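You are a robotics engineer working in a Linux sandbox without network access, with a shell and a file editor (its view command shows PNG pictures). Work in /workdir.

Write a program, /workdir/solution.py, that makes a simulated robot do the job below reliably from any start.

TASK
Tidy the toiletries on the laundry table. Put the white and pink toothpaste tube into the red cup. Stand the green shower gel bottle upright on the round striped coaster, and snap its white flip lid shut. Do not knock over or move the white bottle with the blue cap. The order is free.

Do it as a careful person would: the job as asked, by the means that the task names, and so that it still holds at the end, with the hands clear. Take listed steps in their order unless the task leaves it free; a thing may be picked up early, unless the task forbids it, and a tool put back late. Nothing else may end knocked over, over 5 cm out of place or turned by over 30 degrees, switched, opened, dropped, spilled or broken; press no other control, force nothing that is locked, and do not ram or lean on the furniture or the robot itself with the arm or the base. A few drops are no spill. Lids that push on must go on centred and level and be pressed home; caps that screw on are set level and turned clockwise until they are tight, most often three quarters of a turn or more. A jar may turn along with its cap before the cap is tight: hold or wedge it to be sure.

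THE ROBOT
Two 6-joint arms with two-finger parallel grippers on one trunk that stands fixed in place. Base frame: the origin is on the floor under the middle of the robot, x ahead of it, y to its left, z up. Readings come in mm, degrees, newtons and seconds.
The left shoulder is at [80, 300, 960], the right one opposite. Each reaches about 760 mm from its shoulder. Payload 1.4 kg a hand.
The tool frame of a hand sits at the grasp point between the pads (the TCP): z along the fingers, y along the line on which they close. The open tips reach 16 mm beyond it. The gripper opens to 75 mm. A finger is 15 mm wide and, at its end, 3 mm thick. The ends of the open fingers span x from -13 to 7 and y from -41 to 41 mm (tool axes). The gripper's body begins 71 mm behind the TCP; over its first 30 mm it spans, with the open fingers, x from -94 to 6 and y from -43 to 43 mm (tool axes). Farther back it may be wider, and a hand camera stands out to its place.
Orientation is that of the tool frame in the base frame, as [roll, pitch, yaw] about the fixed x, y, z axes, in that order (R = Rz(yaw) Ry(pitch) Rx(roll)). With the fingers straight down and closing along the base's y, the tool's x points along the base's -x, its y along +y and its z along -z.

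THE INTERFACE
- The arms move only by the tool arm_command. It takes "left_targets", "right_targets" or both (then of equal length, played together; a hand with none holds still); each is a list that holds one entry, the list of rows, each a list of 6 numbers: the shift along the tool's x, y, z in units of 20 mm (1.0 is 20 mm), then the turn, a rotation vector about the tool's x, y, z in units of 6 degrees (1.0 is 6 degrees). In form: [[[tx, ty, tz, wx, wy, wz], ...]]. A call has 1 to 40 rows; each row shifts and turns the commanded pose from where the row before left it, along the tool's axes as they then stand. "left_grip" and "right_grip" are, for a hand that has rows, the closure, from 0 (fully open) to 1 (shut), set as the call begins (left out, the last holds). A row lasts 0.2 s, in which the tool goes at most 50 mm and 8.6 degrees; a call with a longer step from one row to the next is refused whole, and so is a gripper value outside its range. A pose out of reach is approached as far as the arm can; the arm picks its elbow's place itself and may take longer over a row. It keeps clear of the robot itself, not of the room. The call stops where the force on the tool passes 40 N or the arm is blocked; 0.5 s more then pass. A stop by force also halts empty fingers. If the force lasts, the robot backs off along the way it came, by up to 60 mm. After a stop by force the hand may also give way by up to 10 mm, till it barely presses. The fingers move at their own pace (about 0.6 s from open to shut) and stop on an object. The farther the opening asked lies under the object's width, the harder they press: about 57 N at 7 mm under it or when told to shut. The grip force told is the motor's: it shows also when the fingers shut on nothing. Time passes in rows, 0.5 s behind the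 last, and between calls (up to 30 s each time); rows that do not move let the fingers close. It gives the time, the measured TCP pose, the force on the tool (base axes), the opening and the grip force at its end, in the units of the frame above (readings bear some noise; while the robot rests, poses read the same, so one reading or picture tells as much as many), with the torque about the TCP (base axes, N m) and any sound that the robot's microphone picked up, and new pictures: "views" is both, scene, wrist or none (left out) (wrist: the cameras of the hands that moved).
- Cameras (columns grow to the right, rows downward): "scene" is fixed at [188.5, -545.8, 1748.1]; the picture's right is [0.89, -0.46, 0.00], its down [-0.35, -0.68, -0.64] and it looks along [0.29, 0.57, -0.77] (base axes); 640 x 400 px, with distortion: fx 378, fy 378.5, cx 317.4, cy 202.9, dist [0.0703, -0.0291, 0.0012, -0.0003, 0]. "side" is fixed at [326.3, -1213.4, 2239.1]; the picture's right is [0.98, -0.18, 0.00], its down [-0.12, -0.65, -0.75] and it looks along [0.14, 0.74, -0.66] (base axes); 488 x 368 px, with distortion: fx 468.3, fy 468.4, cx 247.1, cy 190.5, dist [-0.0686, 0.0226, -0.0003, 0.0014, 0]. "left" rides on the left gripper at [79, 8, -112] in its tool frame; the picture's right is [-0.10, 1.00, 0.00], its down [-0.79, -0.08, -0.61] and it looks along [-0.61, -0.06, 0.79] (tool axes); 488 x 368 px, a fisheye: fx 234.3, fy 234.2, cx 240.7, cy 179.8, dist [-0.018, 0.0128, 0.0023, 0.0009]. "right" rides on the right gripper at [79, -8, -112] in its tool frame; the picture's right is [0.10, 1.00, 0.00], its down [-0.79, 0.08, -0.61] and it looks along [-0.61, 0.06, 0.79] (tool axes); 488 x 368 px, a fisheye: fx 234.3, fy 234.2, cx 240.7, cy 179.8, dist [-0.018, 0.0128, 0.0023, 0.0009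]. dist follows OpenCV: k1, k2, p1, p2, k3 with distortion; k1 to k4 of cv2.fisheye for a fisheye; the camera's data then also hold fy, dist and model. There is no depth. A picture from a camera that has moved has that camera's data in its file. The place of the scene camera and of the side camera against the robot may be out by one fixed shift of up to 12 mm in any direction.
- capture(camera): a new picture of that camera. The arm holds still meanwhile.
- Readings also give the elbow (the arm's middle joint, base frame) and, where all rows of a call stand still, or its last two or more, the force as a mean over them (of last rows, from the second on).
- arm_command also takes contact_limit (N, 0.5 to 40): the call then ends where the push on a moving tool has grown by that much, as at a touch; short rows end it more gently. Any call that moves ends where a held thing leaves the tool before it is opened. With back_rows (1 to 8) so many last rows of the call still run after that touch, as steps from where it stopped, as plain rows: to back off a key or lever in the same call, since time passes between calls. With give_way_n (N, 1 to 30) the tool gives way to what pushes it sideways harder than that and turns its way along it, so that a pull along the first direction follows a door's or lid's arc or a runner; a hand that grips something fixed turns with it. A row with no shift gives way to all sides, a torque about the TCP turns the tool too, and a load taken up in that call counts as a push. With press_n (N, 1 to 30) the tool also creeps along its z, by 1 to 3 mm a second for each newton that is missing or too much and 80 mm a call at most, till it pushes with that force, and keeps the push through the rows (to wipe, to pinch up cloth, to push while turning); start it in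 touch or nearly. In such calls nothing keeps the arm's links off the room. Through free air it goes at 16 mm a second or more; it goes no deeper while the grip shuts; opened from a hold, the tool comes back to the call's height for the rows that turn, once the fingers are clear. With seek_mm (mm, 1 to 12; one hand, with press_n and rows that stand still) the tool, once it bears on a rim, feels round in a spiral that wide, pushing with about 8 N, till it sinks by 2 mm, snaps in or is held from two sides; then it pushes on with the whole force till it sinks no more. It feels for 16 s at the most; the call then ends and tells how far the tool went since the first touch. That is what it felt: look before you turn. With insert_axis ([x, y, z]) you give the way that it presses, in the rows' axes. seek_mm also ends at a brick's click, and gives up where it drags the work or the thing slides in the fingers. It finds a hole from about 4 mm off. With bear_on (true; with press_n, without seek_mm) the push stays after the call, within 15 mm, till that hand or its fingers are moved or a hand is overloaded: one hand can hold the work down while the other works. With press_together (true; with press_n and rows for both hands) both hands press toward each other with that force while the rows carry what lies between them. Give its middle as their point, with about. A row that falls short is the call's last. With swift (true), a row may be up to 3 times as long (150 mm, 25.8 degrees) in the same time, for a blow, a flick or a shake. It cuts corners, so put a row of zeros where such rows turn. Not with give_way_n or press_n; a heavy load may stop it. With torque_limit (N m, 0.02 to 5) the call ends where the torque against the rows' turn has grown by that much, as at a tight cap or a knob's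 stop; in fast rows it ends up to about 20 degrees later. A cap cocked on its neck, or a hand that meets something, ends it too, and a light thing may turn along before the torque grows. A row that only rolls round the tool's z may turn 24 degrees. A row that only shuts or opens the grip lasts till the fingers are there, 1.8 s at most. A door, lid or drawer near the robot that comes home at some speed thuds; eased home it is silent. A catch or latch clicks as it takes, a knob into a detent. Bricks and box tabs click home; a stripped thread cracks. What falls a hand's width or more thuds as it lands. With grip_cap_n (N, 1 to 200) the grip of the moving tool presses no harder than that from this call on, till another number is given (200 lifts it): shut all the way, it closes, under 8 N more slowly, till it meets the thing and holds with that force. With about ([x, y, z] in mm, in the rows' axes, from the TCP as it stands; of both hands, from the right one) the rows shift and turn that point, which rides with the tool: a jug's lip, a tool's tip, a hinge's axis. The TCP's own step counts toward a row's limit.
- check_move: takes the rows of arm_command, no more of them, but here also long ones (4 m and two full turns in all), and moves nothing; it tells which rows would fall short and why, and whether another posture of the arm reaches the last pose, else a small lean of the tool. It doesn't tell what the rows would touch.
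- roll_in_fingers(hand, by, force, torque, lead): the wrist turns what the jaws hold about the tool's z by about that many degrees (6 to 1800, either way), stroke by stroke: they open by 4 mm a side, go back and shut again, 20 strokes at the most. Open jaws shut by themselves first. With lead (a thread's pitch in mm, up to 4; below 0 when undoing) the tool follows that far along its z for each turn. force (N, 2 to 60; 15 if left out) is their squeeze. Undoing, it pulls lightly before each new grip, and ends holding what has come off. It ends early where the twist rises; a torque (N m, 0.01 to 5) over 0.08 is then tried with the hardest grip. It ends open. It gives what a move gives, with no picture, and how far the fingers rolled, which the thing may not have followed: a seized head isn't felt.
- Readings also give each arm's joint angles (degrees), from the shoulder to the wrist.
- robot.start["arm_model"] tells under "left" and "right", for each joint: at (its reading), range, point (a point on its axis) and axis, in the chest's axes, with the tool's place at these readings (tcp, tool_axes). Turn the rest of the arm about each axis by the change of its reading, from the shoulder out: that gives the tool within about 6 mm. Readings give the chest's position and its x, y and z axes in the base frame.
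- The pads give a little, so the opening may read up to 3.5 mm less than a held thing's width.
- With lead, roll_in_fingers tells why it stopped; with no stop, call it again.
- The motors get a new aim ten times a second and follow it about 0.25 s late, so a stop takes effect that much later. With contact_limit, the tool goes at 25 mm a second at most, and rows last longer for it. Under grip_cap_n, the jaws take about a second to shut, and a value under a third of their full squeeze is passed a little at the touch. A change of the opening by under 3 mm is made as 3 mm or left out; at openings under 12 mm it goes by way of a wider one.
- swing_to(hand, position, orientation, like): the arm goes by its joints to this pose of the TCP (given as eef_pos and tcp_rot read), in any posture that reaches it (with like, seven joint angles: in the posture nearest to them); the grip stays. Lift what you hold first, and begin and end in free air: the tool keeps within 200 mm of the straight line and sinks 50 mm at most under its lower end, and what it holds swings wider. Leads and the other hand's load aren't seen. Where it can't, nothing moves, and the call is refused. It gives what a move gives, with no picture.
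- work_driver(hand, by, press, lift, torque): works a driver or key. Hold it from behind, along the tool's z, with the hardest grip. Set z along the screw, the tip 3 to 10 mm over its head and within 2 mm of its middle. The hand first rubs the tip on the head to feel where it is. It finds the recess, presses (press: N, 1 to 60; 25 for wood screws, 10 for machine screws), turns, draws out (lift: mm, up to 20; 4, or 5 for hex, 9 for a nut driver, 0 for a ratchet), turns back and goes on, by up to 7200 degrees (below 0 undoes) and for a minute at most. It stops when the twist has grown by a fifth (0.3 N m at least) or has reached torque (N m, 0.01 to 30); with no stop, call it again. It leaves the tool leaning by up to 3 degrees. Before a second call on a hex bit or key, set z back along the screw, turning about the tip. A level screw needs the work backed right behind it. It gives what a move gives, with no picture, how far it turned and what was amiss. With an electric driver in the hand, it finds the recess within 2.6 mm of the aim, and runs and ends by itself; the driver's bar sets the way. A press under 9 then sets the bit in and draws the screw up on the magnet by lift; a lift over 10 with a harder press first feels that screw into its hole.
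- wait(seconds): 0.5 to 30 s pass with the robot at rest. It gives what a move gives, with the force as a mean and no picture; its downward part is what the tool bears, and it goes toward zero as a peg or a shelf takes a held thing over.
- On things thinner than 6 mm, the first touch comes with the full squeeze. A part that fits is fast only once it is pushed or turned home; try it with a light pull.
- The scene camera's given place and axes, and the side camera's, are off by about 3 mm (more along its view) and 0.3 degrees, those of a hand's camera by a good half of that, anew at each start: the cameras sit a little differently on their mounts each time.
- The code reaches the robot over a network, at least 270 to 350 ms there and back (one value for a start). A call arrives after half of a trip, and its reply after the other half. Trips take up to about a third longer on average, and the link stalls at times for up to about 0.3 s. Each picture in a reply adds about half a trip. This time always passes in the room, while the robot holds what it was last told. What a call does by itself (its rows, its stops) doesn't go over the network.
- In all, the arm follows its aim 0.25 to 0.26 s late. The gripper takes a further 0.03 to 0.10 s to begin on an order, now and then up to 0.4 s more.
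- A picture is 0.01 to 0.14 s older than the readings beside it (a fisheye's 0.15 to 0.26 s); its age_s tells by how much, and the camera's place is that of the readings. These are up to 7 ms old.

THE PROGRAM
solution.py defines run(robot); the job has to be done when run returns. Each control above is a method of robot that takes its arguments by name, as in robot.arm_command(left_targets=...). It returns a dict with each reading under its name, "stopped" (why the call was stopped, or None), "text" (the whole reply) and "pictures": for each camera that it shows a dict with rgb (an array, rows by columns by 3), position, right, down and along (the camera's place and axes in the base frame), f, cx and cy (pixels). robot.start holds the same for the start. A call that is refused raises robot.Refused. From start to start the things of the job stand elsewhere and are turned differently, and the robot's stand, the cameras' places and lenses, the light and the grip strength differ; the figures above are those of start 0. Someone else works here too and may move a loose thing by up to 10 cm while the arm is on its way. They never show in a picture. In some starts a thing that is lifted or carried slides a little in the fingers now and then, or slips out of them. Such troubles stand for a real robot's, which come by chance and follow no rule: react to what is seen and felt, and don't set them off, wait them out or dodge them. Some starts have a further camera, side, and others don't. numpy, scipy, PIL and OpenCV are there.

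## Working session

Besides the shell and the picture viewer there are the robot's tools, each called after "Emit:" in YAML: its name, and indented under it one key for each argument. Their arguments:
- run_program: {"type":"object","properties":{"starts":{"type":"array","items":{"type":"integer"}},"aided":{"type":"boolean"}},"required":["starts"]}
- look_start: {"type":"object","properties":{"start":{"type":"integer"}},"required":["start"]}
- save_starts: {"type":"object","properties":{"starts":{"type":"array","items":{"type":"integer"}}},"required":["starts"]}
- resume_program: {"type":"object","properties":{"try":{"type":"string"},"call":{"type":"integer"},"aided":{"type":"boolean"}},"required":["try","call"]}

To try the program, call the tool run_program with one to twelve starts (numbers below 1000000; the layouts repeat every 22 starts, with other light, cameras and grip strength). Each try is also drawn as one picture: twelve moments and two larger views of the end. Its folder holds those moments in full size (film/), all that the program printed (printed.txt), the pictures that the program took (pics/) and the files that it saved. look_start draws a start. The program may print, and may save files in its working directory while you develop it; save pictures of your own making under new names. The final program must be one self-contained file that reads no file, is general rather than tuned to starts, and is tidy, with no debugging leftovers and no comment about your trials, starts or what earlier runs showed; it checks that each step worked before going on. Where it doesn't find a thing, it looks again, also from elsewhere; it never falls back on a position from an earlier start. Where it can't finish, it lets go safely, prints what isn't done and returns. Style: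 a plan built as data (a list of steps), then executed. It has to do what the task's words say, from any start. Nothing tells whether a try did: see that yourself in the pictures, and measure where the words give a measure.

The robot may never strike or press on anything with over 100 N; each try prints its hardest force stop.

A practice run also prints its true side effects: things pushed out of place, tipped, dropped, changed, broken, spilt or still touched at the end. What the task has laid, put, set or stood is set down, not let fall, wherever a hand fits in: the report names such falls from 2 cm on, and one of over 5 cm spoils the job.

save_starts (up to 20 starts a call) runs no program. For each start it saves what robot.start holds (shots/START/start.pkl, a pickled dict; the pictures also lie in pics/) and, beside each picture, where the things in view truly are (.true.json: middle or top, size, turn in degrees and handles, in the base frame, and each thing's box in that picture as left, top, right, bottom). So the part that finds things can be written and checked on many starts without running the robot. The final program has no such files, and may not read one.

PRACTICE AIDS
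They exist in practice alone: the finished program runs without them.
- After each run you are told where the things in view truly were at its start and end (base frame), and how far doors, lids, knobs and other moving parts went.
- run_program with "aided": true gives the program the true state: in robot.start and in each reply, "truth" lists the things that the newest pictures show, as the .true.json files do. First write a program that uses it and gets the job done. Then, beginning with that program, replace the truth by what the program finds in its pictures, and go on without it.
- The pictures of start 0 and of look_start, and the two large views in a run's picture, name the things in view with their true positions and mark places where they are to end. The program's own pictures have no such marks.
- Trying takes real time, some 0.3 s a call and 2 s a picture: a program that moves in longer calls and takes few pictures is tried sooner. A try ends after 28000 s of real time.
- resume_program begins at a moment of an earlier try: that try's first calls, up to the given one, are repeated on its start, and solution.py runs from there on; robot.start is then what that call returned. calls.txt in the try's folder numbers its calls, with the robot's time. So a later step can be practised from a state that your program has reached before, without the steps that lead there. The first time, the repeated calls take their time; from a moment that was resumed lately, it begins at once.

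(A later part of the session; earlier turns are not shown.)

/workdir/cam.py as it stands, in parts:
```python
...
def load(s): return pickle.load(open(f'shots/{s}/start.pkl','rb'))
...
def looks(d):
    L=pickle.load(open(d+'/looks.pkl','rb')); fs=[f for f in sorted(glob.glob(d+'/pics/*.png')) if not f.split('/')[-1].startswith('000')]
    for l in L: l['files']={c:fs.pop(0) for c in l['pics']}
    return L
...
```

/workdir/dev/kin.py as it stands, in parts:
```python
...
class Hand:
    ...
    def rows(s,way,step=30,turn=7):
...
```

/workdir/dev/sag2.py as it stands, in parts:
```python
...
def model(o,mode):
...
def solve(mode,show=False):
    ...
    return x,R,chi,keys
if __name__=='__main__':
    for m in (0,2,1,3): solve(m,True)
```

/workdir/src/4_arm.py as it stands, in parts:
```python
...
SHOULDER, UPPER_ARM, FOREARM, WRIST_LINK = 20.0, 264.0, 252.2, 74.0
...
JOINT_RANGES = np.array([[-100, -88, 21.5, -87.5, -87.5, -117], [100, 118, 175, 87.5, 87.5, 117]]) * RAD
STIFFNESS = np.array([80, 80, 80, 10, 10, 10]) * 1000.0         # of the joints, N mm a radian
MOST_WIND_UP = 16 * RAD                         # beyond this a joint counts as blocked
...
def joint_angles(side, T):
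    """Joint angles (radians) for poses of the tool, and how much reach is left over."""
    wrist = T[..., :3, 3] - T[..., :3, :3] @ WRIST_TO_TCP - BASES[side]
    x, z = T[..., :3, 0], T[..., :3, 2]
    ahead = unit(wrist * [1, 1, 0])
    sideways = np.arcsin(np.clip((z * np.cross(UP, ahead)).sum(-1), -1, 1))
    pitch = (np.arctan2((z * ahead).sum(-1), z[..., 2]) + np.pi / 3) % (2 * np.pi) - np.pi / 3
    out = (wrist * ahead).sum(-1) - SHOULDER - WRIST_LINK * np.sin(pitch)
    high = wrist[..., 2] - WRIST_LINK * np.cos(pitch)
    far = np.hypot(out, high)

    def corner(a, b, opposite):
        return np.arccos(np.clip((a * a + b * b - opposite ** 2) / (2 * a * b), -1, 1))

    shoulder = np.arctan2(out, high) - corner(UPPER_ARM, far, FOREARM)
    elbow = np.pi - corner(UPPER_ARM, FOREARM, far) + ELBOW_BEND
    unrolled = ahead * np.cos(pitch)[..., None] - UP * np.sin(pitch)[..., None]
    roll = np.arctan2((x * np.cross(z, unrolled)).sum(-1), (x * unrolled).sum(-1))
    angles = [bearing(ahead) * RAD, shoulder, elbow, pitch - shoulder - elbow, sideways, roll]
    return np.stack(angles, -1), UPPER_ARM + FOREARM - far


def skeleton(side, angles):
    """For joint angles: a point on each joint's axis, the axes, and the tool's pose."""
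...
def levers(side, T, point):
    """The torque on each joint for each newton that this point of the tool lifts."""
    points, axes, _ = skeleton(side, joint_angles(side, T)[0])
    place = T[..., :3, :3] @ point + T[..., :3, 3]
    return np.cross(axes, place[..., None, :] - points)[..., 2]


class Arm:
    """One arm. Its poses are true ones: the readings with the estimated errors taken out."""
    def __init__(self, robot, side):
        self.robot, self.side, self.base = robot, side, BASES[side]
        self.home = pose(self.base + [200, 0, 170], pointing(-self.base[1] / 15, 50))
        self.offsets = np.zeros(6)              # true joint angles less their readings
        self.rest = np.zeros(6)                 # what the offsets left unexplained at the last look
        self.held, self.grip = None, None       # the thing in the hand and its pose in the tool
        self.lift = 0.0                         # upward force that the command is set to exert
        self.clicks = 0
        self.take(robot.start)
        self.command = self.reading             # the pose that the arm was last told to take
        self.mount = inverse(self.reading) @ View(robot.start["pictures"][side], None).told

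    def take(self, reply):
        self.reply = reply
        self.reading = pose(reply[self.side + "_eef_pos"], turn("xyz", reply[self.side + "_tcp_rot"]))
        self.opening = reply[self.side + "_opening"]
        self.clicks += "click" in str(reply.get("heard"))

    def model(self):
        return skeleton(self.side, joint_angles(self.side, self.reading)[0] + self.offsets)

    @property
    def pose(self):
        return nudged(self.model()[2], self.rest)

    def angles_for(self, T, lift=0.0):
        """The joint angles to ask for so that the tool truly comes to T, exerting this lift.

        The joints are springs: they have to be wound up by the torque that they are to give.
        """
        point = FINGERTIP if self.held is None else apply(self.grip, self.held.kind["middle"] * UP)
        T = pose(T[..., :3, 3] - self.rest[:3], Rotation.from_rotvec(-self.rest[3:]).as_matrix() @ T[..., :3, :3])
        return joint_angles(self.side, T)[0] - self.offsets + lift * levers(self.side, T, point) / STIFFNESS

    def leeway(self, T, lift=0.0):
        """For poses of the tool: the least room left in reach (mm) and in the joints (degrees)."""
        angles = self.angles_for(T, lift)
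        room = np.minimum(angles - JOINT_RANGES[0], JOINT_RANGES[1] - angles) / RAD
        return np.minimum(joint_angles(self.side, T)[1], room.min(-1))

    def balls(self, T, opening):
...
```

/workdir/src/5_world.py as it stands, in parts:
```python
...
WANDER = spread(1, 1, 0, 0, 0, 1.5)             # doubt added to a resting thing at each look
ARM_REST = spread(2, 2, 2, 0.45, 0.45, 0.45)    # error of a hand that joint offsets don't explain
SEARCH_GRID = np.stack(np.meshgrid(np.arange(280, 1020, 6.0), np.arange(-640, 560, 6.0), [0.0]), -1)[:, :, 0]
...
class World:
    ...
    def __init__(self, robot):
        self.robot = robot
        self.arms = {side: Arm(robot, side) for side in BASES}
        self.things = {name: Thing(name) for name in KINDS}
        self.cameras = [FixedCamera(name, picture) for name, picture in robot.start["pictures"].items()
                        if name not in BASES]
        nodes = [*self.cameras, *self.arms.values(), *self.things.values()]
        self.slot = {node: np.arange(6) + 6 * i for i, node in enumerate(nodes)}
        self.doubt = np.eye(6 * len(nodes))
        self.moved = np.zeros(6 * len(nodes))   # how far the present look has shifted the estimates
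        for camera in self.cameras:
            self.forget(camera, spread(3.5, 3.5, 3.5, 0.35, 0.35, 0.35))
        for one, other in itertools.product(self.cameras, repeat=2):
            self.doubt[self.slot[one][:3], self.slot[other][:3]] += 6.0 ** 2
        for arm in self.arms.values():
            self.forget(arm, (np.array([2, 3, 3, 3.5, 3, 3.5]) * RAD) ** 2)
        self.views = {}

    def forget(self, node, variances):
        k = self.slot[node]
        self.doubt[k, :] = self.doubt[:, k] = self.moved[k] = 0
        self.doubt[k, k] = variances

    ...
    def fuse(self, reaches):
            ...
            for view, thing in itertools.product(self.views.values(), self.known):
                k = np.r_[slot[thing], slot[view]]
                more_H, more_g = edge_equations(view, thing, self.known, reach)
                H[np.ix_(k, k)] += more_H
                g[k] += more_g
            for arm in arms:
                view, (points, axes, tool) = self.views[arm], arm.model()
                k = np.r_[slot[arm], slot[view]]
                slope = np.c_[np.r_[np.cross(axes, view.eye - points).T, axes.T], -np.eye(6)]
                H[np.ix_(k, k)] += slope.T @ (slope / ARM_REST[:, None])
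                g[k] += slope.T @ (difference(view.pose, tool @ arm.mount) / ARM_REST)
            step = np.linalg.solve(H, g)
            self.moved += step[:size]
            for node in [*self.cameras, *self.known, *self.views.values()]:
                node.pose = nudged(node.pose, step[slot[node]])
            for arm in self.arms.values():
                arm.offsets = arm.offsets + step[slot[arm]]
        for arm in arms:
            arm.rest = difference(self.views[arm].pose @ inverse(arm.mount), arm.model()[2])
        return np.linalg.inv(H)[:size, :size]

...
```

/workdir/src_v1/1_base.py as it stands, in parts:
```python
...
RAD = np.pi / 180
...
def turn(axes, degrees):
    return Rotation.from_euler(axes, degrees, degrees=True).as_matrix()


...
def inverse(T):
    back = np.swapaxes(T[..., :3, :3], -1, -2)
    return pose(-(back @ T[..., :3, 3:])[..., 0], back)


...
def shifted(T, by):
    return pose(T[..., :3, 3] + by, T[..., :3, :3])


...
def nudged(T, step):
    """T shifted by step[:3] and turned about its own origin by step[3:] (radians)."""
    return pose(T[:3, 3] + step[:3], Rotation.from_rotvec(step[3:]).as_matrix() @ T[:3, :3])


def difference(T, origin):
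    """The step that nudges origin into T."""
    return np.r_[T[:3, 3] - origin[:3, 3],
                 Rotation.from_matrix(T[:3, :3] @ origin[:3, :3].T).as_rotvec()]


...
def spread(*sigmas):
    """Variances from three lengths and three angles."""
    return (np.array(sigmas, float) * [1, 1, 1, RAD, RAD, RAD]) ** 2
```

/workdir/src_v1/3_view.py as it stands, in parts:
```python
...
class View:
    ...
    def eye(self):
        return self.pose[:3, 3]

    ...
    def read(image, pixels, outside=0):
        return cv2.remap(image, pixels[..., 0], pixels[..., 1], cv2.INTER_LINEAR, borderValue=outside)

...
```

```bash
cd /workdir && export OPENBLAS_NUM_THREADS=1 && cat > /tmp/a.py <<'E'
exec(open('/workdir/dev/sag2.py').read().split("if __name__")[0])
np.set_printoptions(precision=1,suppress=True,linewidth=200)
for run in ('017_start7','015_start1','017_start8','014_start3'):
  for side in ('left','right'):
    print(run,side)
    for o in D:
        sd=np.sqrt(np.diag(np.linalg.inv(o['H']+np.diag(1/spread(100,100,100,30,30,30)))))[:3]
        if o['run'].endswith(run) and o['side']==side and sd.max()<4.5:
            T=o['cam']@inverse(o['mount']); e=difference(T,o['reading']); R=o['reading'][:3,:3]
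            q=joint_angles(side,o['reading'])[0]
            print('  %2d'%o['k'],'q',(q/RAD).round().astype(int),'base',e[:3],e[3:]/RAD,'tool',R.T@e[:3],R.T@e[3:]/RAD,'dq',(joint_angles(side,T)[0]-q)/RAD)
E
python3 /tmp/a.py
```

```text
269
197
017_start7 left
   1 q [ 11 -29  95  79 -19  25] base [  0.8  -3.5 -17.8] [-3.1  5.9  2. ] tool [ 9.9 -3.  14.9] [ 2.5  4.5 -4.7] dq [-0.1  2.8  1.5  1.2 -0.5 -2.9]
   2 q [-34  13  69  32   6   0] base [ 12.4   8.3 -27. ] [2.2 6.1 0.6] tool [22.2 12.2 17.6] [ 0.1  6.4 -1. ] dq [ 2.3  5.1 -5.2  6.5 -2.2 -0.6]
   3 q [-37  13  71  30   7  -2] base [ 13.1   8.9 -27.6] [2.6 6.  0.5] tool [22.4 13.7 17.9] [-0.1  6.5 -0.8] dq [ 2.4  5.1 -5.2  6.5 -2.3 -0.4]
   4 q [-44  16  69  30  14  -6] base [ 13.7   9.  -28.1] [3.2 5.4 0.4] tool [22.6 14.4 18.4] [-0.4  6.3  0. ] dq [ 2.5  4.6 -4.5  6.1 -2.5 -0.2]
   5 q [-23  33  61  16 -78  28] base [ 10.7   5.3 -16.9] [ 3.   7.7 -0.9] tool [18.5  7.  -6.2] [ 1.6  1.1 -8.1] dq [  1.1   8.5 -14.2  18.   -1.8   4. ]
   6 q [-23  34  59  19 -79  30] base [ 10.3   6.5 -16.4] [ 2.9  7.2 -0. ] tool [18.   6.  -7.4] [ 0.8  1.1 -7.6] dq [  1.2   6.9 -11.3  14.7  -1.1   2.6]
   7 q [-24  11  92  13 -42  24] base [ 10.7   5.5 -24.2] [2.  7.6 0.6] tool [24.5  9.2  6.7] [ 2.   4.4 -6.2] dq [ 1.5  5.6 -5.8  7.5 -1.4 -0.8]
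  10 q [-29   6  93  19  49 -24] base [ 15.1   9.9 -21.9] [1.2 5.  0.3] tool [15.2  3.9 23.7] [-1.5  4.1  2.8] dq [ 2.7  4.6 -3.9  4.2 -2.7  0.1]
  16 q [ 10 -31  95  74 -19  27] base [ -0.5  -5.3 -17. ] [-2.7  6.1  1.7] tool [10.6 -6.6 12.7] [ 2.5  4.8 -4.3] dq [-1.3  2.7  0.6  2.   0.6 -3.5]
017_start7 right
   1 q [-11 -29  95  78  19 -25] base [-1.  -1.1 10.2] [-1.  -3.2 -0.1] tool [-5.6 -0.7 -8.6] [ 1.6 -2.6 -1.2] dq [-0.  -1.6 -0.6 -0.9 -0.4 -0.2]
  11 q [  5 -22 144 -12  25  -6] base [-4.3  0.8 14.4] [ 0.1 -3.3 -0.6] tool [-12.6   3.5  -7.5] [ 0.9 -3.  -1.3] dq [ 0.7 -3.4  1.2 -1.3 -1.2  0.3]
  12 q [  2 -19 142 -12  26  -8] base [-4.6  1.8 14.5] [ 0.1 -3.3 -0.3] tool [-12.7   4.2  -7.4] [ 0.7 -2.9 -1.4] dq [ 0.7 -3.3  1.3 -1.4 -1.   0.3]
  13 q [  8  -5 130 -15  20  -6] base [-1.3 -1.1 12.8] [ 0.4 -3.3  0.2] tool [-11.6  -0.   -5.6] [ 0.2 -3.  -1.2] dq [-0.2 -1.9  1.4 -2.8  0.4 -0.2]
015_start1 left
   1 q [ 10 -29  95  78 -18  24] base [ 1.8  2.2 -9.6] [ 0.9  2.3 -2.3] tool [5.4 2.6 8. ] [1.4 2.5 1.8] dq [ 0.3  1.7  0.6  0.8 -0.4  3. ]
   2 q [-25 -11  96  32  -3  -1] base [  6.4   8.5 -11.7] [ 4.3  1.9 -1.5] tool [ 9.1 11.   6.8] [-0.2  3.7  3.2] dq [ 1.4  2.6 -2.3  3.5 -1.   4.1]
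   3 q [-30   1  89  27   1  -4] base [  8.6   7.2 -13.1] [ 4.8  1.8 -1.2] tool [ 9.2 11.1  9.4] [-0.7  3.9  3.5] dq [ 1.1  3.1 -3.3  4.  -0.4  4. ]
   5 q [ -9  17  87   9 -82  24] base [14.2 -1.9 -5.4] [0.6 0.9 0.4] tool [ 5.5 14.2  1.7] [-0.3  0.6 -0.9] dq [-0.   3.6 -4.6  3.8  0.6  1.8]
   6 q [-11  -5 108  16 -44  21] base [ 10.4   3.  -11.2] [ 2.3  1.1 -0.7] tool [ 9.5 10.5  6.4] [0.6 2.5 0.5] dq [ 0.4  3.5 -3.1  3.3  0.   3.3]
   7 q [-19   4 100  12 -38  16] base [ 10.2   2.9 -12.3] [ 2.6  1.6 -0.4] tool [10.5 10.4  6.8] [0.4 3.1 0.1] dq [ 0.5  3.5 -3.8  4.3  0.1  2.8]
   9 q [ -4  -9 112   5  18 -11] base [  5.    4.1 -14.7] [ 3.3  4.6 -0.6] tool [12.1  3.7  9.8] [-1.   3.5  4.4] dq [ 0.2  3.  -2.4  3.2  0.3  3.2]
  15 q [  9 -30  95  76 -18  20] base [-0.3 -1.  -6.6] [ 1.5  2.7 -1.8] tool [ 4.5 -1.   4.9] [0.7 3.  1.7] dq [-1.7  1.7 -0.5  1.6  1.4  1.3]
015_start1 right
   1 q [-11 -29  95  78  19 -24] base [ 0.4 -2.3  8.6] [ 2.5  0.3 -2.6] tool [-5.2 -2.3 -6.9] [-0.2 -0.6  3.6] dq [-2.5  1.4 -2.8  1.7  1.9  1.6]
  10 q [  5  45  68  -4  64 -19] base [-5.  -3.3  2.5] [ 1.4  3.4 -0. ] tool [-2.   3.4 -5.1] [-0.5 -0.2  3.6] dq [-0.5 -0.5  0.3  0.5  1.   3.3]
  11 q [  3  49  61  -2  65 -20] base [-4.8 -2.9  2.5] [ 1.6  3.4 -0. ] tool [-2.1  3.3 -4.8] [-0.4 -0.3  3.7] dq [-0.5 -0.4  0.3  0.1  1.   3.7]
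017_start8 left
   2 q [-16  16  66  62  53 -44] base [-0.3 -0.1  2. ] [-2.6 -3.   2.1] tool [-1.6  0.2 -1.2] [ 0.1  0.  -4.5] dq [ 0.2 -0.8  0.6 -0.1 -0.2 -4.1]
   3 q [-14  31  44  69  52 -42] base [ 0.3 -3.2  1.9] [-2.5 -3.   1.9] tool [-0.7 -2.2 -3. ] [ 0.2  0.  -4.3] dq [-0.2 -0.6  0.4  0.1 -0.1 -4.3]
   6 q [-19   7  96  27  53 -28] base [-1.1 -3.3  1.3] [-2.9 -2.7  1.4] tool [-0.2 -1.8 -3.3] [ 0.2 -0.2 -4.2] dq [-0.3 -0.8  0.7 -0.1  0.1 -4.1]
   9 q [-15  24  74  18  32 -10] base [-2.  -1.7  0.2] [-3.4 -1.4  1.9] tool [ 0.7 -0.9 -2.4] [-0.4 -0.1 -4.1] dq [-0.1 -0.7  1.  -0.3  0.5 -4.1]
017_start8 right
014_start3 left
   1 q [ 11 -30  96  78 -20  25] base [-3.4  0.6 -5.3] [-2.4  2.1  2.3] tool [ 6.  -0.7  1.8] [ 0.7  1.1 -3.7] dq [ 1.7  0.4  0.6  1.  -1.2 -1.7]
   2 q [-16  17  62  58 -47  42] base [-0.5  4.1 -6.1] [0.4 4.1 1.6] tool [ 7.3  0.1 -0.5] [ 0.6  1.5 -4.1] dq [ 0.5  1.7 -2.2  3.1  0.2 -1.9]
   3 q [-11  29  47  66 -52  49] base [-1.7  0.2 -5.6] [0.1 4.2 1.4] tool [ 5.1 -1.9  2.1] [ 0.8  1.1 -4.2] dq [ 0.   2.  -2.9  3.   0.3 -2.6]
   4 q [ -9  26  58  56 -55  47] base [-1.2  1.  -5.9] [0.  4.5 1.2] tool [ 5.8 -1.2  1.4] [ 0.9  1.2 -4.4] dq [ 0.1  2.2 -3.1  3.6  0.1 -2.2]
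   5 q [ -9  23  55  56 -58  47] base [-1.1  1.5 -5.7] [-0.   4.4  1.1] tool [ 5.8 -1.3  0.6] [ 0.7  1.1 -4.3] dq [ 0.2  1.9 -2.7  3.3  0.2 -2.1]
   6 q [-29 -11 113   9   7  -1] base [ -0.1   2.4 -10.1] [-1.   2.7  0.8] tool [9.8 1.8 2.9] [ 0.   2.2 -2. ] dq [ 0.8  0.8 -0.1  1.4 -0.8 -2. ]
   7 q [-28   2 100   9   7  -1] base [ -0.2   1.8 -12. ] [-1.   2.9  0.7] tool [11.6  1.2  3.4] [ 0.1  2.3 -2.1] dq [ 0.6  0.8 -0.1  1.5 -0.7 -2.1]
   9 q [-22  15  81  31  54 -31] base [ 3.3  1.4 -6.3] [-0.7  0.4  1. ] tool [ 4.6 -0.9  5.5] [-0.8  0.7 -0.7] dq [ 0.4  1.3 -1.   1.1 -0.  -1.7]
  14 q [ 11 -29  94  78 -19  27] base [-5.8 -0.7 -2.8] [-2.4  2.3  2.3] tool [ 5.6 -2.9 -1.4] [ 0.8  1.4 -3.7] dq [ 1.3  0.5 -0.4  1.9 -0.9 -2.1]
014_start3 right
  10 q [ 27  42  67  11 -76  31] base [  8.7  -4.2 -10. ] [-2.3  2.5  1.3] tool [9.  3.6 9.9] [-0.9 -0.1 -3.6] dq [-0.8  1.4  0.9 -6.   1.5 -7.2]
```

```bash
cd /workdir && export OPENBLAS_NUM_THREADS=1 && cat > dev/sag3.py <<'E'
exec(open('/workdir/dev/sag2.py').read().split("if __name__")[0])
np.set_printoptions(precision=2,suppress=True,linewidth=200)
keys=sorted({(o['run'].split('start')[1],o['side']) for o in D})
def J0(s,side):
    st=load(int(s)); T=pose(st[side+'_eef_pos'],turn('xyz',st[side+'_tcp_rot'])); P,A,T=skeleton(side,joint_angles(side,T)[0]); return np.cross(A,T[:3,3]-P).T
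J0s={k:J0(*k) for k in keys}
def solve2(mode,tsd,tied,rest=(2,.4),show=False):
    M=[model(o,mode) for o in D]; nf=M[0][1].shape[1]; n=nf+9*len(keys); wt=np.ones(len(D))
    for it in range(6):
        H=np.eye(n)*1e-6; H[nf:,nf:]+=np.diag(np.tile(1/np.r_[np.full(6,3*RAD),np.full(3,tsd)]**2,len(keys))); g=np.zeros(n); rows=[]
        for o,(J,F,e),w in zip(D,M,wt):
            key=(o['run'].split('start')[1],o['side']); S=np.zeros((6,n)); S[:,:nf]=F; k=nf+9*keys.index(key); S[:,k:k+6]=J; S[:3,k+6:k+9]=np.eye(3)
            if tied: S[:3,k:k+6]-=J0s[key]
            W=np.linalg.inv(np.linalg.inv(o['H']+np.diag(1/spread(100,100,100,30,30,30)))*2+np.diag(spread(*[rest[0]]*3,*[rest[1]]*3)))
            H+=w*S.T@W@S; g+=w*S.T@W@e; rows.append((S,W,e))
        x=np.linalg.solve(H,g); chi=np.array([(e-S@x)@W@(e-S@x) for S,W,e in rows]); wt=1/(1+chi/12)
    print('mode',mode,'tsd',tsd,'tied',tied,'chi median %.2f mean %.2f'%(np.median(chi),chi.mean()),'coef',x[:nf],'+-',np.sqrt(np.diag(np.linalg.inv(H))[:nf]))
    R=np.array([(e-S@x)/[1,1,1,RAD,RAD,RAD] for S,W,e in rows]); X=x[nf:].reshape(-1,9)/([RAD]*6+[1]*3)
    print('   mad',1.48*np.median(abs(R),0),'par mean',X.mean(0),'sd',X.std(0))
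    if show:
        for k,r in zip(keys,X): print(k,r,-J0s[k]@r[:6]*RAD)
    return R,chi
if __name__=='__main__':
    solve2(0,.01,False); solve2(0,20,False,show=True); solve2(0,.01,True); solve2(0,4,True); solve2(2,4,True); solve2(1,4,True); solve2(3,4,True)
E
python3 dev/sag3.py
```

```text
269
197
mode 0 tsd 0.01 tied False chi median 2.15 mean 4.20 coef [] +- []
   mad [2.11 2.32 2.18 0.34 0.31 0.24] par mean [ 0.02  0.36 -0.61  0.93  0.22  0.03  0.    0.    0.  ] sd [0.75 1.63 1.41 1.88 1.32 1.97 0.   0.   0.  ]
mode 0 tsd 20 tied False chi median 0.97 mean 1.43 coef [] +- []
   mad [1.19 1.4  1.26 0.27 0.24 0.18] par mean [-0.19  0.32 -0.2   0.61  0.36 -0.11  0.69  0.54  1.41] sd [0.46 0.56 0.53 1.95 1.21 1.96 8.36 1.98 2.98]
('0', 'left') [-0.51 -0.13 -0.15  3.11  2.07 -1.2  12.29 -1.73 -2.18] [12.04 -2.87 -3.28]
('0', 'right') [ 0.22 -0.7  -0.43 -0.45  0.7  -0.07 -2.26 -1.2  -1.61] [-5.33 -2.96 -3.82]
('1', 'left') [-0.    0.12 -0.17  3.92  0.32  3.36 13.86 -0.57  0.07] [15.63 -3.6  -2.88]
('1', 'right') [-0.07  1.03 -0.62 -0.63  0.55  3.75 -4.34 -4.45  6.65] [-4.92 -4.16  2.52]
('10', 'left') [-0.39  0.94  0.81  1.15 -0.65 -0.17 -1.14  3.26  3.74] [10.85  3.68  5.66]
('10', 'right') [-0.09  0.11 -0.    1.01  0.11 -3.24  4.07  1.62  1.04] [ 4.37  2.53 -0.32]
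('2', 'left') [-1.06  0.61  0.78 -0.24  2.54 -0.43  2.5   2.43  5.95] [ 4.39 -2.45  5.24]
('2', 'right') [-0.21  0.39 -0.66 -0.34  0.49  2.07 -2.79 -0.61  0.55] [-4.81 -2.08 -0.42]
('3', 'left') [-0.05  0.19  0.45  1.56  0.13 -2.59  4.8   1.78  1.72] [9.25 1.89 1.43]
('3', 'right') [-0.59  0.64 -1.07  2.79  1.05 -1.05  7.59  0.53 -4.06] [ 6.79  1.23 -2.2 ]
('4', 'left') [-0.83  0.9  -0.11  0.93  1.92  1.49  1.41  0.98  5.68] [ 4.45 -1.84  3.96]
('4', 'right') [-0.61  1.06 -0.24  0.84  0.68 -0.62  3.29  3.55  5.23] [3.62 2.11 4.46]
('5', 'left') [ 0.67  0.49 -0.86 -0.16 -2.11 -0.95 -3.67  1.79  1.35] [-4.69  2.89 -0.09]
('5', 'right') [ 0.35  0.44 -0.49 -1.16 -1.72  2.08 -8.58 -0.19  0.94] [-6.97  1.36  1.62]
('6', 'left') [ 0.14  0.39 -0.38 -1.39 -0.37  0.62 -9.69  2.77  0.29] [-7.56 -0.03  1.31]
('6', 'right') [-0.44  0.08 -0.49  0.27  2.45 -0.6   0.82 -2.76 -3.17] [-1.62 -4.76 -1.54]
('7', 'left') [ 0.39  0.45  0.54  5.43 -0.59 -1.72 21.76  1.12  0.01] [26.59  1.49 -0.61]
('7', 'right') [  0.04   0.43  -0.56  -3.11  -0.42  -0.04 -13.22   1.85   1.86] [-15.73   1.15   2.4 ]
('8', 'left') [ 0.23  0.38  0.39 -1.   -0.3  -3.88 -5.66  0.13  4.4 ] [-1.42  2.85  3.51]
('8', 'right') [-0.92 -1.39 -0.72 -0.31  0.28  1.05 -7.28  0.55 -0.35] [-7.39  2.32 -7.54]
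mode 0 tsd 0.01 tied True chi median 1.67 mean 2.08 coef [] +- []
   mad [1.42 1.6  2.09 0.34 0.25 0.21] par mean [-0.22  0.28 -0.53  0.92  0.36 -0.12 -0.    0.    0.  ] sd [0.45 0.35 0.56 2.35 1.15 2.07 0.   0.   0.  ]
mode 0 tsd 4 tied True chi median 1.00 mean 1.44 coef [] +- []
   mad [1.24 1.43 1.3  0.27 0.24 0.19] par mean [-0.23  0.35 -0.35  0.71  0.38 -0.14 -0.69  0.61  0.57] sd [0.45 0.33 0.5  2.11 1.19 1.99 1.7  1.47 1.22]
mode 2 tsd 4 tied True chi median 0.85 mean 1.27 coef [ 0.11 -0.13  0.67 -0.44] +- [0.03 0.06 0.21 0.29]
   mad [1.14 1.59 1.25 0.25 0.21 0.2 ] par mean [-0.21 -0.29  0.24  0.24  0.34 -0.12 -0.18  0.45  0.88] sd [0.43 0.25 0.54 2.08 1.17 1.99 1.65 1.49 1.19]
mode 1 tsd 4 tied True chi median 0.84 mean 1.23 coef [ 0.65 -0.82  0.27 -0.59  0.65  0.71 -0.39  6.61] +- [0.34 0.46 0.18 0.53 0.66 0.35 0.29 3.12]
   mad [1.13 1.6  1.22 0.26 0.2  0.2 ] par mean [-0.19 -0.15  0.26  0.14  0.33 -0.11  0.    0.39  0.36] sd [0.42 0.26 0.53 2.1  1.17 1.91 1.62 1.44 1.13]
mode 3 tsd 4 tied True chi median 0.79 mean 1.12 coef [ 0.14 -0.2   1.    0.08  0.2   0.03  0.13  0.04  0.22 -0.5 ] +- [0.08 0.1  0.31 0.59 0.13 0.27 0.12 0.11 0.14 0.15]
   mad [1.26 1.55 1.13 0.24 0.17 0.22] par mean [-0.16 -0.48  0.46 -0.    0.3  -0.17  0.15  0.38  0.37] sd [0.43 0.26 0.56 2.06 1.16 1.95 1.71 1.57 1.24]
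```

```bash
cd /workdir
python3 - <<'E'
import re
def sub(f,a,b,n=1):
    s=open(f).read(); assert a in s,(f,a); open(f,'w').write(s.replace(a,b) if n==0 else s.replace(a,b,n))
f='src/4_arm.py'
sub(f,"""        self.offsets = np.zeros(6)              # true joint angles less their readings
        self.rest = np.zeros(6)                 # what the offsets left unexplained at the last look
""","""        self.errors = np.zeros(9)               # offsets of the six joints, then a fixed shift
        self.rest = np.zeros(6)                 # what these left unexplained at the last look
""")
sub(f,"""        return skeleton(self.side, joint_angles(self.side, self.reading)[0] + self.offsets)
""","""        angles = joint_angles(self.side, self.reading)[0] + self.errors[:6]
        points, axes, tool = skeleton(self.side, angles)
        return points + self.errors[6:], axes, shifted(tool, self.errors[6:])

    def first_doubt(self):
        \"\"\"Covariance of the errors: the wrist is degrees off, yet the tool's first place is good.\"\"\"
        points, axes, tool = self.model()
        mix = np.diag(np.r_[np.array([0.6, 0.6, 0.7, 2.6, 2.2, 2.6]) * RAD, 2.5, 2.5, 2.5])
        mix[6:, :6] = -np.cross(axes, tool[:3, 3] - points).T @ mix[:6, :6]
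        return mix @ mix.T
""")
sub(f,"""        T = pose(T[..., :3, 3] - self.rest[:3], Rotation.from_rotvec(-self.rest[3:]).as_matrix() @ T[..., :3, :3])
        return joint_angles(self.side, T)[0] - self.offsets + lift * levers(self.side, T, point) / STIFFNESS
""","""        T = shifted(nudged(T, -self.rest), -self.errors[6:])
        return (joint_angles(self.side, T) - self.errors[:6]
                + lift * levers(self.side, T, point) / STIFFNESS)
""")
sub(f,"""        \"\"\"For poses of the tool: the least room left in reach (mm) and in the joints (degrees).\"\"\"
        angles = self.angles_for(T, lift)
        room = np.minimum(angles - JOINT_RANGES[0], JOINT_RANGES[1] - angles) / RAD
        return np.minimum(joint_angles(self.side, T)[1], room.min(-1))
""","""        \"\"\"For poses of the tool: the least room that is left in any joint, in degrees.\"\"\"
        angles = self.angles_for(T, lift)
        room = np.minimum(angles - JOINT_RANGES[0], JOINT_RANGES[1] - angles) / RAD
        return (room * ROOM_WORTH).min(-1)
""")
sub(f,"""STIFFNESS =""","""ROOM_WORTH = np.array([1, 1, 0.6, 1, 1, 1])     # near the stretch, the elbow's degrees add little reach
STIFFNESS =""")
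sub(f,'''"""Joint angles (radians) for poses of the tool, and how much reach is left over."""''','''"""Joint angles (radians) for poses of the tool; out of reach, the arm is straight."""''')
sub(f,"    return np.stack(angles, -1), UPPER_ARM + FOREARM - far","    return np.stack(angles, -1)")
s=open(f).read(); s=re.sub(r"(joint_angles\([\w., ]+\))\[0\]",r"\1",s); open(f,'w').write(s)
sub('src/1_base.py',"pose(T[:3, 3] + step[:3], Rotation.from_rotvec(step[3:]).as_matrix() @ T[:3, :3])","pose(T[..., :3, 3] + step[:3], Rotation.from_rotvec(step[3:]).as_matrix() @ T[..., :3, :3])")
f='src/5_world.py'
sub(f,"""        self.slot = {node: np.arange(6) + 6 * i for i, node in enumerate(nodes)}
        self.doubt = np.eye(6 * len(nodes))
        self.moved = np.zeros(6 * len(nodes))   # how far the present look has shifted the estimates
""","""        sizes = [9 if isinstance(node, Arm) else 6 for node in nodes]
        self.slot = dict(zip(nodes, np.split(np.arange(sum(sizes)), np.cumsum(sizes))))
        self.doubt = np.eye(sum(sizes))
        self.moved = np.zeros(sum(sizes))       # how far the present look has shifted the estimates
""")
sub(f,"""            self.forget(arm, (np.array([2, 3, 3, 3.5, 3, 3.5]) * RAD) ** 2)
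""","""            self.doubt[np.ix_(self.slot[arm], self.slot[arm])] = arm.first_doubt()
""")
sub(f,"""                slope = np.c_[np.r_[np.cross(axes, view.eye - points).T, axes.T], -np.eye(6)]
""","""                slope = np.c_[np.r_[np.cross(axes, view.eye - points).T, axes.T], np.eye(6, 3), -np.eye(6)]
""")
sub(f,"arm.offsets = arm.offsets + step[slot[arm]]","arm.errors = arm.errors + step[slot[arm]]")
sub(f,"ARM_REST = spread(2, 2, 2, 0.45, 0.45, 0.45) ","ARM_REST = spread(1.6, 1.6, 1.6, 0.4, 0.4, 0.4) ")
E
grep -n "joint_angles" src/*.py dev/log.py dev/t2.py dev/t3.py; grep -n "offsets" src/*.py; cat dev/t2.py dev/t1.py
```

```text
src/4_arm.py:25:def joint_angles(side, T):
src/4_arm.py:77:    points, axes, _ = skeleton(side, joint_angles(side, T))
src/4_arm.py:104:        angles = joint_angles(self.side, self.reading) + self.errors[:6]
src/4_arm.py:126:        return (joint_angles(self.side, T) - self.errors[:6]
src/4_arm.py:139:        points, axes, _ = skeleton(self.side, joint_angles(self.side, T))
src/4_arm.py:195:                told = joint_angles(self.side, self.command) - self.angles_for(goal, self.lift)
src/4_arm.py:88:        self.errors = np.zeros(9)               # offsets of the six joints, then a fixed shift
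src/5_world.py:7:ARM_REST = spread(1.6, 1.6, 1.6, 0.4, 0.4, 0.4)    # error of a hand that joint offsets don't explain
src/5_world.py:17:    """A Kalman filter over the poses of the things and fixed cameras and the arms' joint offsets."""
src/5_world.py:170:        """Roughly finds the joint offsets of an arm whose camera may still be degrees off."""
src/5_world.py:185:        """Fits all poses and offsets to the views together; gives the doubt that is then left."""
# offline: plans from true places for saved starts
import sys,time; sys.path[:0]=['/workdir']
from cam import *
import glob as G
for f in sorted(G.glob('/workdir/src/[1-9]*.py')): exec(compile(open(f).read(),f,'exec'))
np.set_printoptions(precision=1,suppress=True,linewidth=200)
NAMES={'bottle':'shower gel bottle','tube':'toothpaste tube','cup':'glazed cup','coaster':'beaded coaster','cleaner':'cream cleaner'}
class R0:
    def __init__(s,d): s.start=d
def hd(arm,T): 
    z=T[:3,2]; return '%s h%4.0f d%3.0f'%(arm.side[0],(bearing(z)-bearing(T[:3,3]-arm.base)+180)%360-180,-np.degrees(np.arcsin(z[2])))
def true_world(s):
    d=load(s); T=truth(s); w=World(R0(d))
    for n,t in w.things.items(): t.pose=pose(T[NAMES[n]]['centre'][:2]+[900],turn('z',T[NAMES[n]]['yaw']))
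    w.things['bottle'].lid=70; room=Room(w); room.note_table(); return w,room
if __name__=='__main__':
  for s in range(int(sys.argv[1]),int(sys.argv[2])):
    w,room=true_world(s); t0=time.process_time(); o='%2d'%s
    for a in w.arms.values():
        g=pose(a.base+[200,0,170],pointing(0,50))
        try: o+=' park%d'%len(room.way(a,g,75))
        except Trouble as e: o+=' NOPARK'
        a.reading=g
    B=w.things['bottle']; p=best_press(room,B); assert best_fold(room,B)
    if p: T=p[1]; o+=' | lid '+hd(p[0],T)+' %2.0fN'%(MOST_WIND_UP/abs(levers(p[0].side,T,FINGERTIP)/STIFFNESS).max())
    else: o+=' | NOPUSH'
    B.lid=0
    for t,goal in ((B,on_coaster),(w.things['tube'],in_cup)):
        c=best_carry(room,t,goal)
        if not c: o+=' | %s NONE'%t.name; continue
        a=c.arm; grip=inverse(c.grasp)@t.pose; r=best_release(room,a,t,grip,goal(room,a),c.grasp); home=a.reading
        o+=' | %s c%3.0f %s -> %s'%(t.name[:3],c.cost,hd(a,c.grasp),hd(a,r.final))
        try:
            n=len(room.way(a,backed(c.grasp,STAND_OFF),75)); a.reading=shifted(c.grasp,HOVER*UP); a.held,a.grip=t,grip
            way=room.way(a,r.entry,20); o+=' way %d,%d up%3.0f'%(n,len(way),max(T[2,3] for T in way)-c.grasp[2,3])
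        except Trouble as e: o+=' NOWAY'
        a.held=None; a.reading=home; t.pose=r.final@grip; o+=' lean%2.0f lw%2.0f'%(t.lean,min(a.leeway(r.final),a.leeway(r.entry)))
    print(o,'%.1fs'%(time.process_time()-t0))
import sys,time; sys.path[:0]=['/workdir']
from cam import *
import glob as G
for f in sorted(G.glob('/workdir/src/[1-5]*.py')): exec(compile(open(f).read(),f,'exec'))
NAMES={'bottle':'shower gel bottle','tube':'toothpaste tube','cup':'glazed cup','coaster':'beaded coaster','cleaner':'cream cleaner'}
class R0:
    def __init__(s,d): s.start=d
if __name__=='__main__':
  for s in range(int(sys.argv[1]),int(sys.argv[2])):
    d=load(s); T=truth(s)
    if len(sys.argv)>3: d['pictures'].pop('side')
    w=World(R0(d)); t0=time.process_time(); w.look(pictures=d['pictures']); o='%2d %.1fs'%(s,time.process_time()-t0)
    for n,t in w.things.items():
        if t.pose is None: o+=' | %s LOST'%n; continue
        e=t.place[:2]-T[NAMES[n]]['centre'][:2]; g,sh=w.match(t)
        o+=' | %s %3.0f %3.0f %.2f%s'%(n[:3],*e,g/max(sh,1),'' if t.seen else '?')
        if n in('bottle','tube'): o+=' y%4.0f%s'%((bearing(t.pose[:3,0])-T[NAMES[n]]['yaw']+180)%360-180,' LYING' if t.lean>10 else '')
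    print(o,'lid',w.things['bottle'].lid)
```

```bash
cd /workdir && for r in 015_start8 017_start8 014_start1 015_start1 014_start5; do echo == $r; grep -E "take_up|travel|set_down" runs/$r/log.txt | grep -E " (B|T)\[" | sed -E 's/ e \[[^]]*\] [0-9.]*//; s/Fz [-0-9.]* //; s/lid [-0-9.]*//' | cut -c1-150; done; grep LOOK runs/015_start1/log.txt | cut -c1-45 | tail -9
```

```text
== 015_start8
   l#62 t94 take_up n0 [ 552  315 1053] lift 2.5 op 38.3 40.5  B[543, 308, 988] y87 tilt 2  
   l#63 t95 take_up n1 [ 551  314 1072] lift 2.5 op 38.3 40.6  B[542, 307, 1007] y87 tilt 2  
   l#68 t101 travel n1 [ 675  259 1100] lift 2.5 op 37.0 33.0  B[662, 254, 1034] y70 tilt 1  
   l#72 t105 travel n1 [ 680  257 1080] lift 2.5 op 37.0 33.3  B[664, 253, 1015] y65 tilt 1  
   l#79 t112 set_down n1 [ 681  258 1064] lift 2.5 op 37.0 32.9  B[665, 255, 998] y66 tilt 1  
   l#80 t114 set_down n1 [ 680  259 1060] lift 0 op 37.0 33.8  B[665, 256, 996] y66 tilt 1  
   l#81 t116 set_down n0 [ 680  259 1060] lift 0 op 75.1 0.1  B[665, 255, 996] y66 tilt 0  
   l#97 t143 take_up n0 [ 685  -21 1025] lift 1.0 op 14.3 11.6  T[681, -23, 983] y-180 tilt 0  
   l#98 t145 take_up n1 [ 686  -22 1055] lift 0.0 op 7.0 29.8  T[681, -23, 983] y180 tilt 1  stopped in row 5 (left hand): the held thing left the too
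   l#102 t150 travel n1 [ 629  -15 1057] lift 0.0 op 7.0 29.9  T[623, -8, 983] y-179 tilt 3  
   l#109 t158 set_down n1 [ 621  -17 1062] lift 0.0 op 7.0 29.4  T[617, -13, 988] y-178 tilt 2  
   l#113 t164 set_down n1 [ 622  -17 1054] lift 0 op 7.0 30.3  T[617, -13, 983] y-178 tilt 2  
   l#114 t166 set_down n0 [ 623  -18 1045] lift 0 op 47.0 0.1  T[619, -10, 982] y-178 tilt 0  
   l#138 t207 take_up n0 [ 627  -11 1013] lift 1.0 op 17.3 11.0  T[619, -12, 983] y-180 tilt 1  
   l#139 t209 take_up n1 [ 626  -11 1016] lift 1.0 op 17.3 11.1  T[618, -11, 985] y-180 tilt 3  
   l#144 t217 travel n2 [ 684   77 1142] lift 1.0 op 17.0 8.9  T[676, 75, 1110] y170 tilt 3  
   l#148 t220 travel n1 [ 688   74 1122] lift 1.0 op 17.0 8.3  T[679, 74, 1090] y170 tilt 1  
   l#153 t227 set_down n1 [ 690   74 1025] lift 1.0 op 16.7 8.5  T[681, 75, 993] y170 tilt 1  
   l#157 t232 set_down n1 [ 687   76 1022] lift 0 op 16.7 8.4  T[677, 77, 989] y170 tilt 1  
   l#158 t234 set_down n0 [ 688   76 1024] lift 0 op 56.7 0.1  T[677, 78, 987] y170 tilt 0  
== 017_start8
   l#51 t76 take_up n1 [ 551  314 1076] lift 2 op 38.1 40.5  B[540, 308, 1008] y85 tilt 0  
   l#55 t82 travel n1 [ 675  260 1091] lift 2 op 38.1 40.0  B[663, 260, 1022] y69 tilt 1  
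   l#62 t90 set_down n1 [ 678  256 1064] lift 2 op 37.8 39.5  B[664, 251, 996] y66 tilt 1  
   l#65 t94 set_down n1 [ 678  257 1062] lift 0 op 37.8 39.7  B[664, 252, 996] y66 tilt 1  
   l#66 t95 set_down n0 [ 678  257 1063] lift 0 op 37.8 39.3  B[664, 252, 996] y66 tilt 1  
   l#85 t127 take_up n1 [ 683  -20 1047] lift 1 op 14.6 13.9  T[679, -21, 1004] y-180 tilt 1  
   l#89 t134 travel n3 [ 680   75 1129] lift 1 op 14.6 14.0  T[676, 75, 1089] y-178 tilt 1  
   l#95 t143 set_down n1 [ 682   75 1037] lift 1 op 14.6 13.8  T[679, 75, 997] y179 tilt 1  
   l#97 t146 set_down n1 [ 682   75 1028] lift 0 op 14.6 13.9  T[679, 76, 988] y179 tilt 1  
   l#98 t147 set_down n0 [ 681   74 1028] lift 0 op 14.6 14.2  T[679, 76, 988] y179 tilt 1  
== 014_start1
== 015_start1
   l#59 t92 take_up n0 [ 469   74 1059] lift 2.5 op 36.6 41.0  B[471, 76, 988] y47 tilt 1  
   l#60 t93 take_up n1 [ 470   73 1078] lift 2.5 op 36.6 40.7  B[472, 76, 1007] y48 tilt 1  
   l#65 t102 travel n1 [ 552  337 1098] lift 2.5 op 36.6 40.9  B[554, 322, 1028] y125 tilt 0  
   l#72 t109 set_down n1 [ 552  341 1068] lift 2.5 op 36.6 40.7  B[552, 329, 997] y123 tilt 0  
   l#74 t112 set_down n1 [ 552  341 1065] lift 0 op 36.6 41.2  B[554, 331, 996] y124 tilt 0  
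   l#75 t114 set_down n0 [ 553  342 1066] lift 0 op 74.7 0.1  B[554, 331, 996] y124 tilt 0  
   r#97 t151 take_up n0 [ 674  -61 1013] lift 1.0 op 17.8 12.6  T[675, -71, 983] y69 tilt 0  
   r#98 t152 take_up n1 [ 672  -62 1028] lift 1.0 op 17.8 12.3  T[673, -71, 998] y69 tilt 1  
   r#103 t160 travel n3 [ 592    4 1118] lift 1.0 op 17.8 11.8  T[592, -2, 1089] y71 tilt 1  
   r#110 t169 set_down n1 [ 595    8 1037] lift 1.0 op 17.8 12.4  T[594, 2, 1008] y74 tilt 1  
   r#112 t172 set_down n1 [ 593    6 1016] lift 0 op 17.8 12.2  T[591, -1, 988] y74 tilt 1  
   r#113 t174 set_down n0 [ 593    6 1017] lift 0 op 57.8 0.0  T[590, -1, 987] y74 tilt 0  
== 014_start5
LOOK7 #64 l 0.5s | cup -8 6 -0 | cle -8 7 -0 
LOOK8 #68 l 0.4s | cup -8 6 -0 | cle -8 8 -0 
LOOK9 #79 l 0.5s | cup -8 6 -0 | cle -8 8 -0 
LOOK10 #84 r 2.0s | cup -4 8 -0 | cle -5 11 -
LOOK11 #88 r 0.5s | cup -4 8 -0 | cle -5 11 -
LOOK12 #102 r 0.8s | cup -4 8 0 | cle -5 11 -
LOOK13 #106 r 0.5s | cup -4 8 0 | cle -5 11 -
LOOK14 #117 r 2.7s | cup? -3 8 0 | cle -5 11 
LOOK15 #122 lr 2.9s | cup -3 9 -0 | cle -4 11
```

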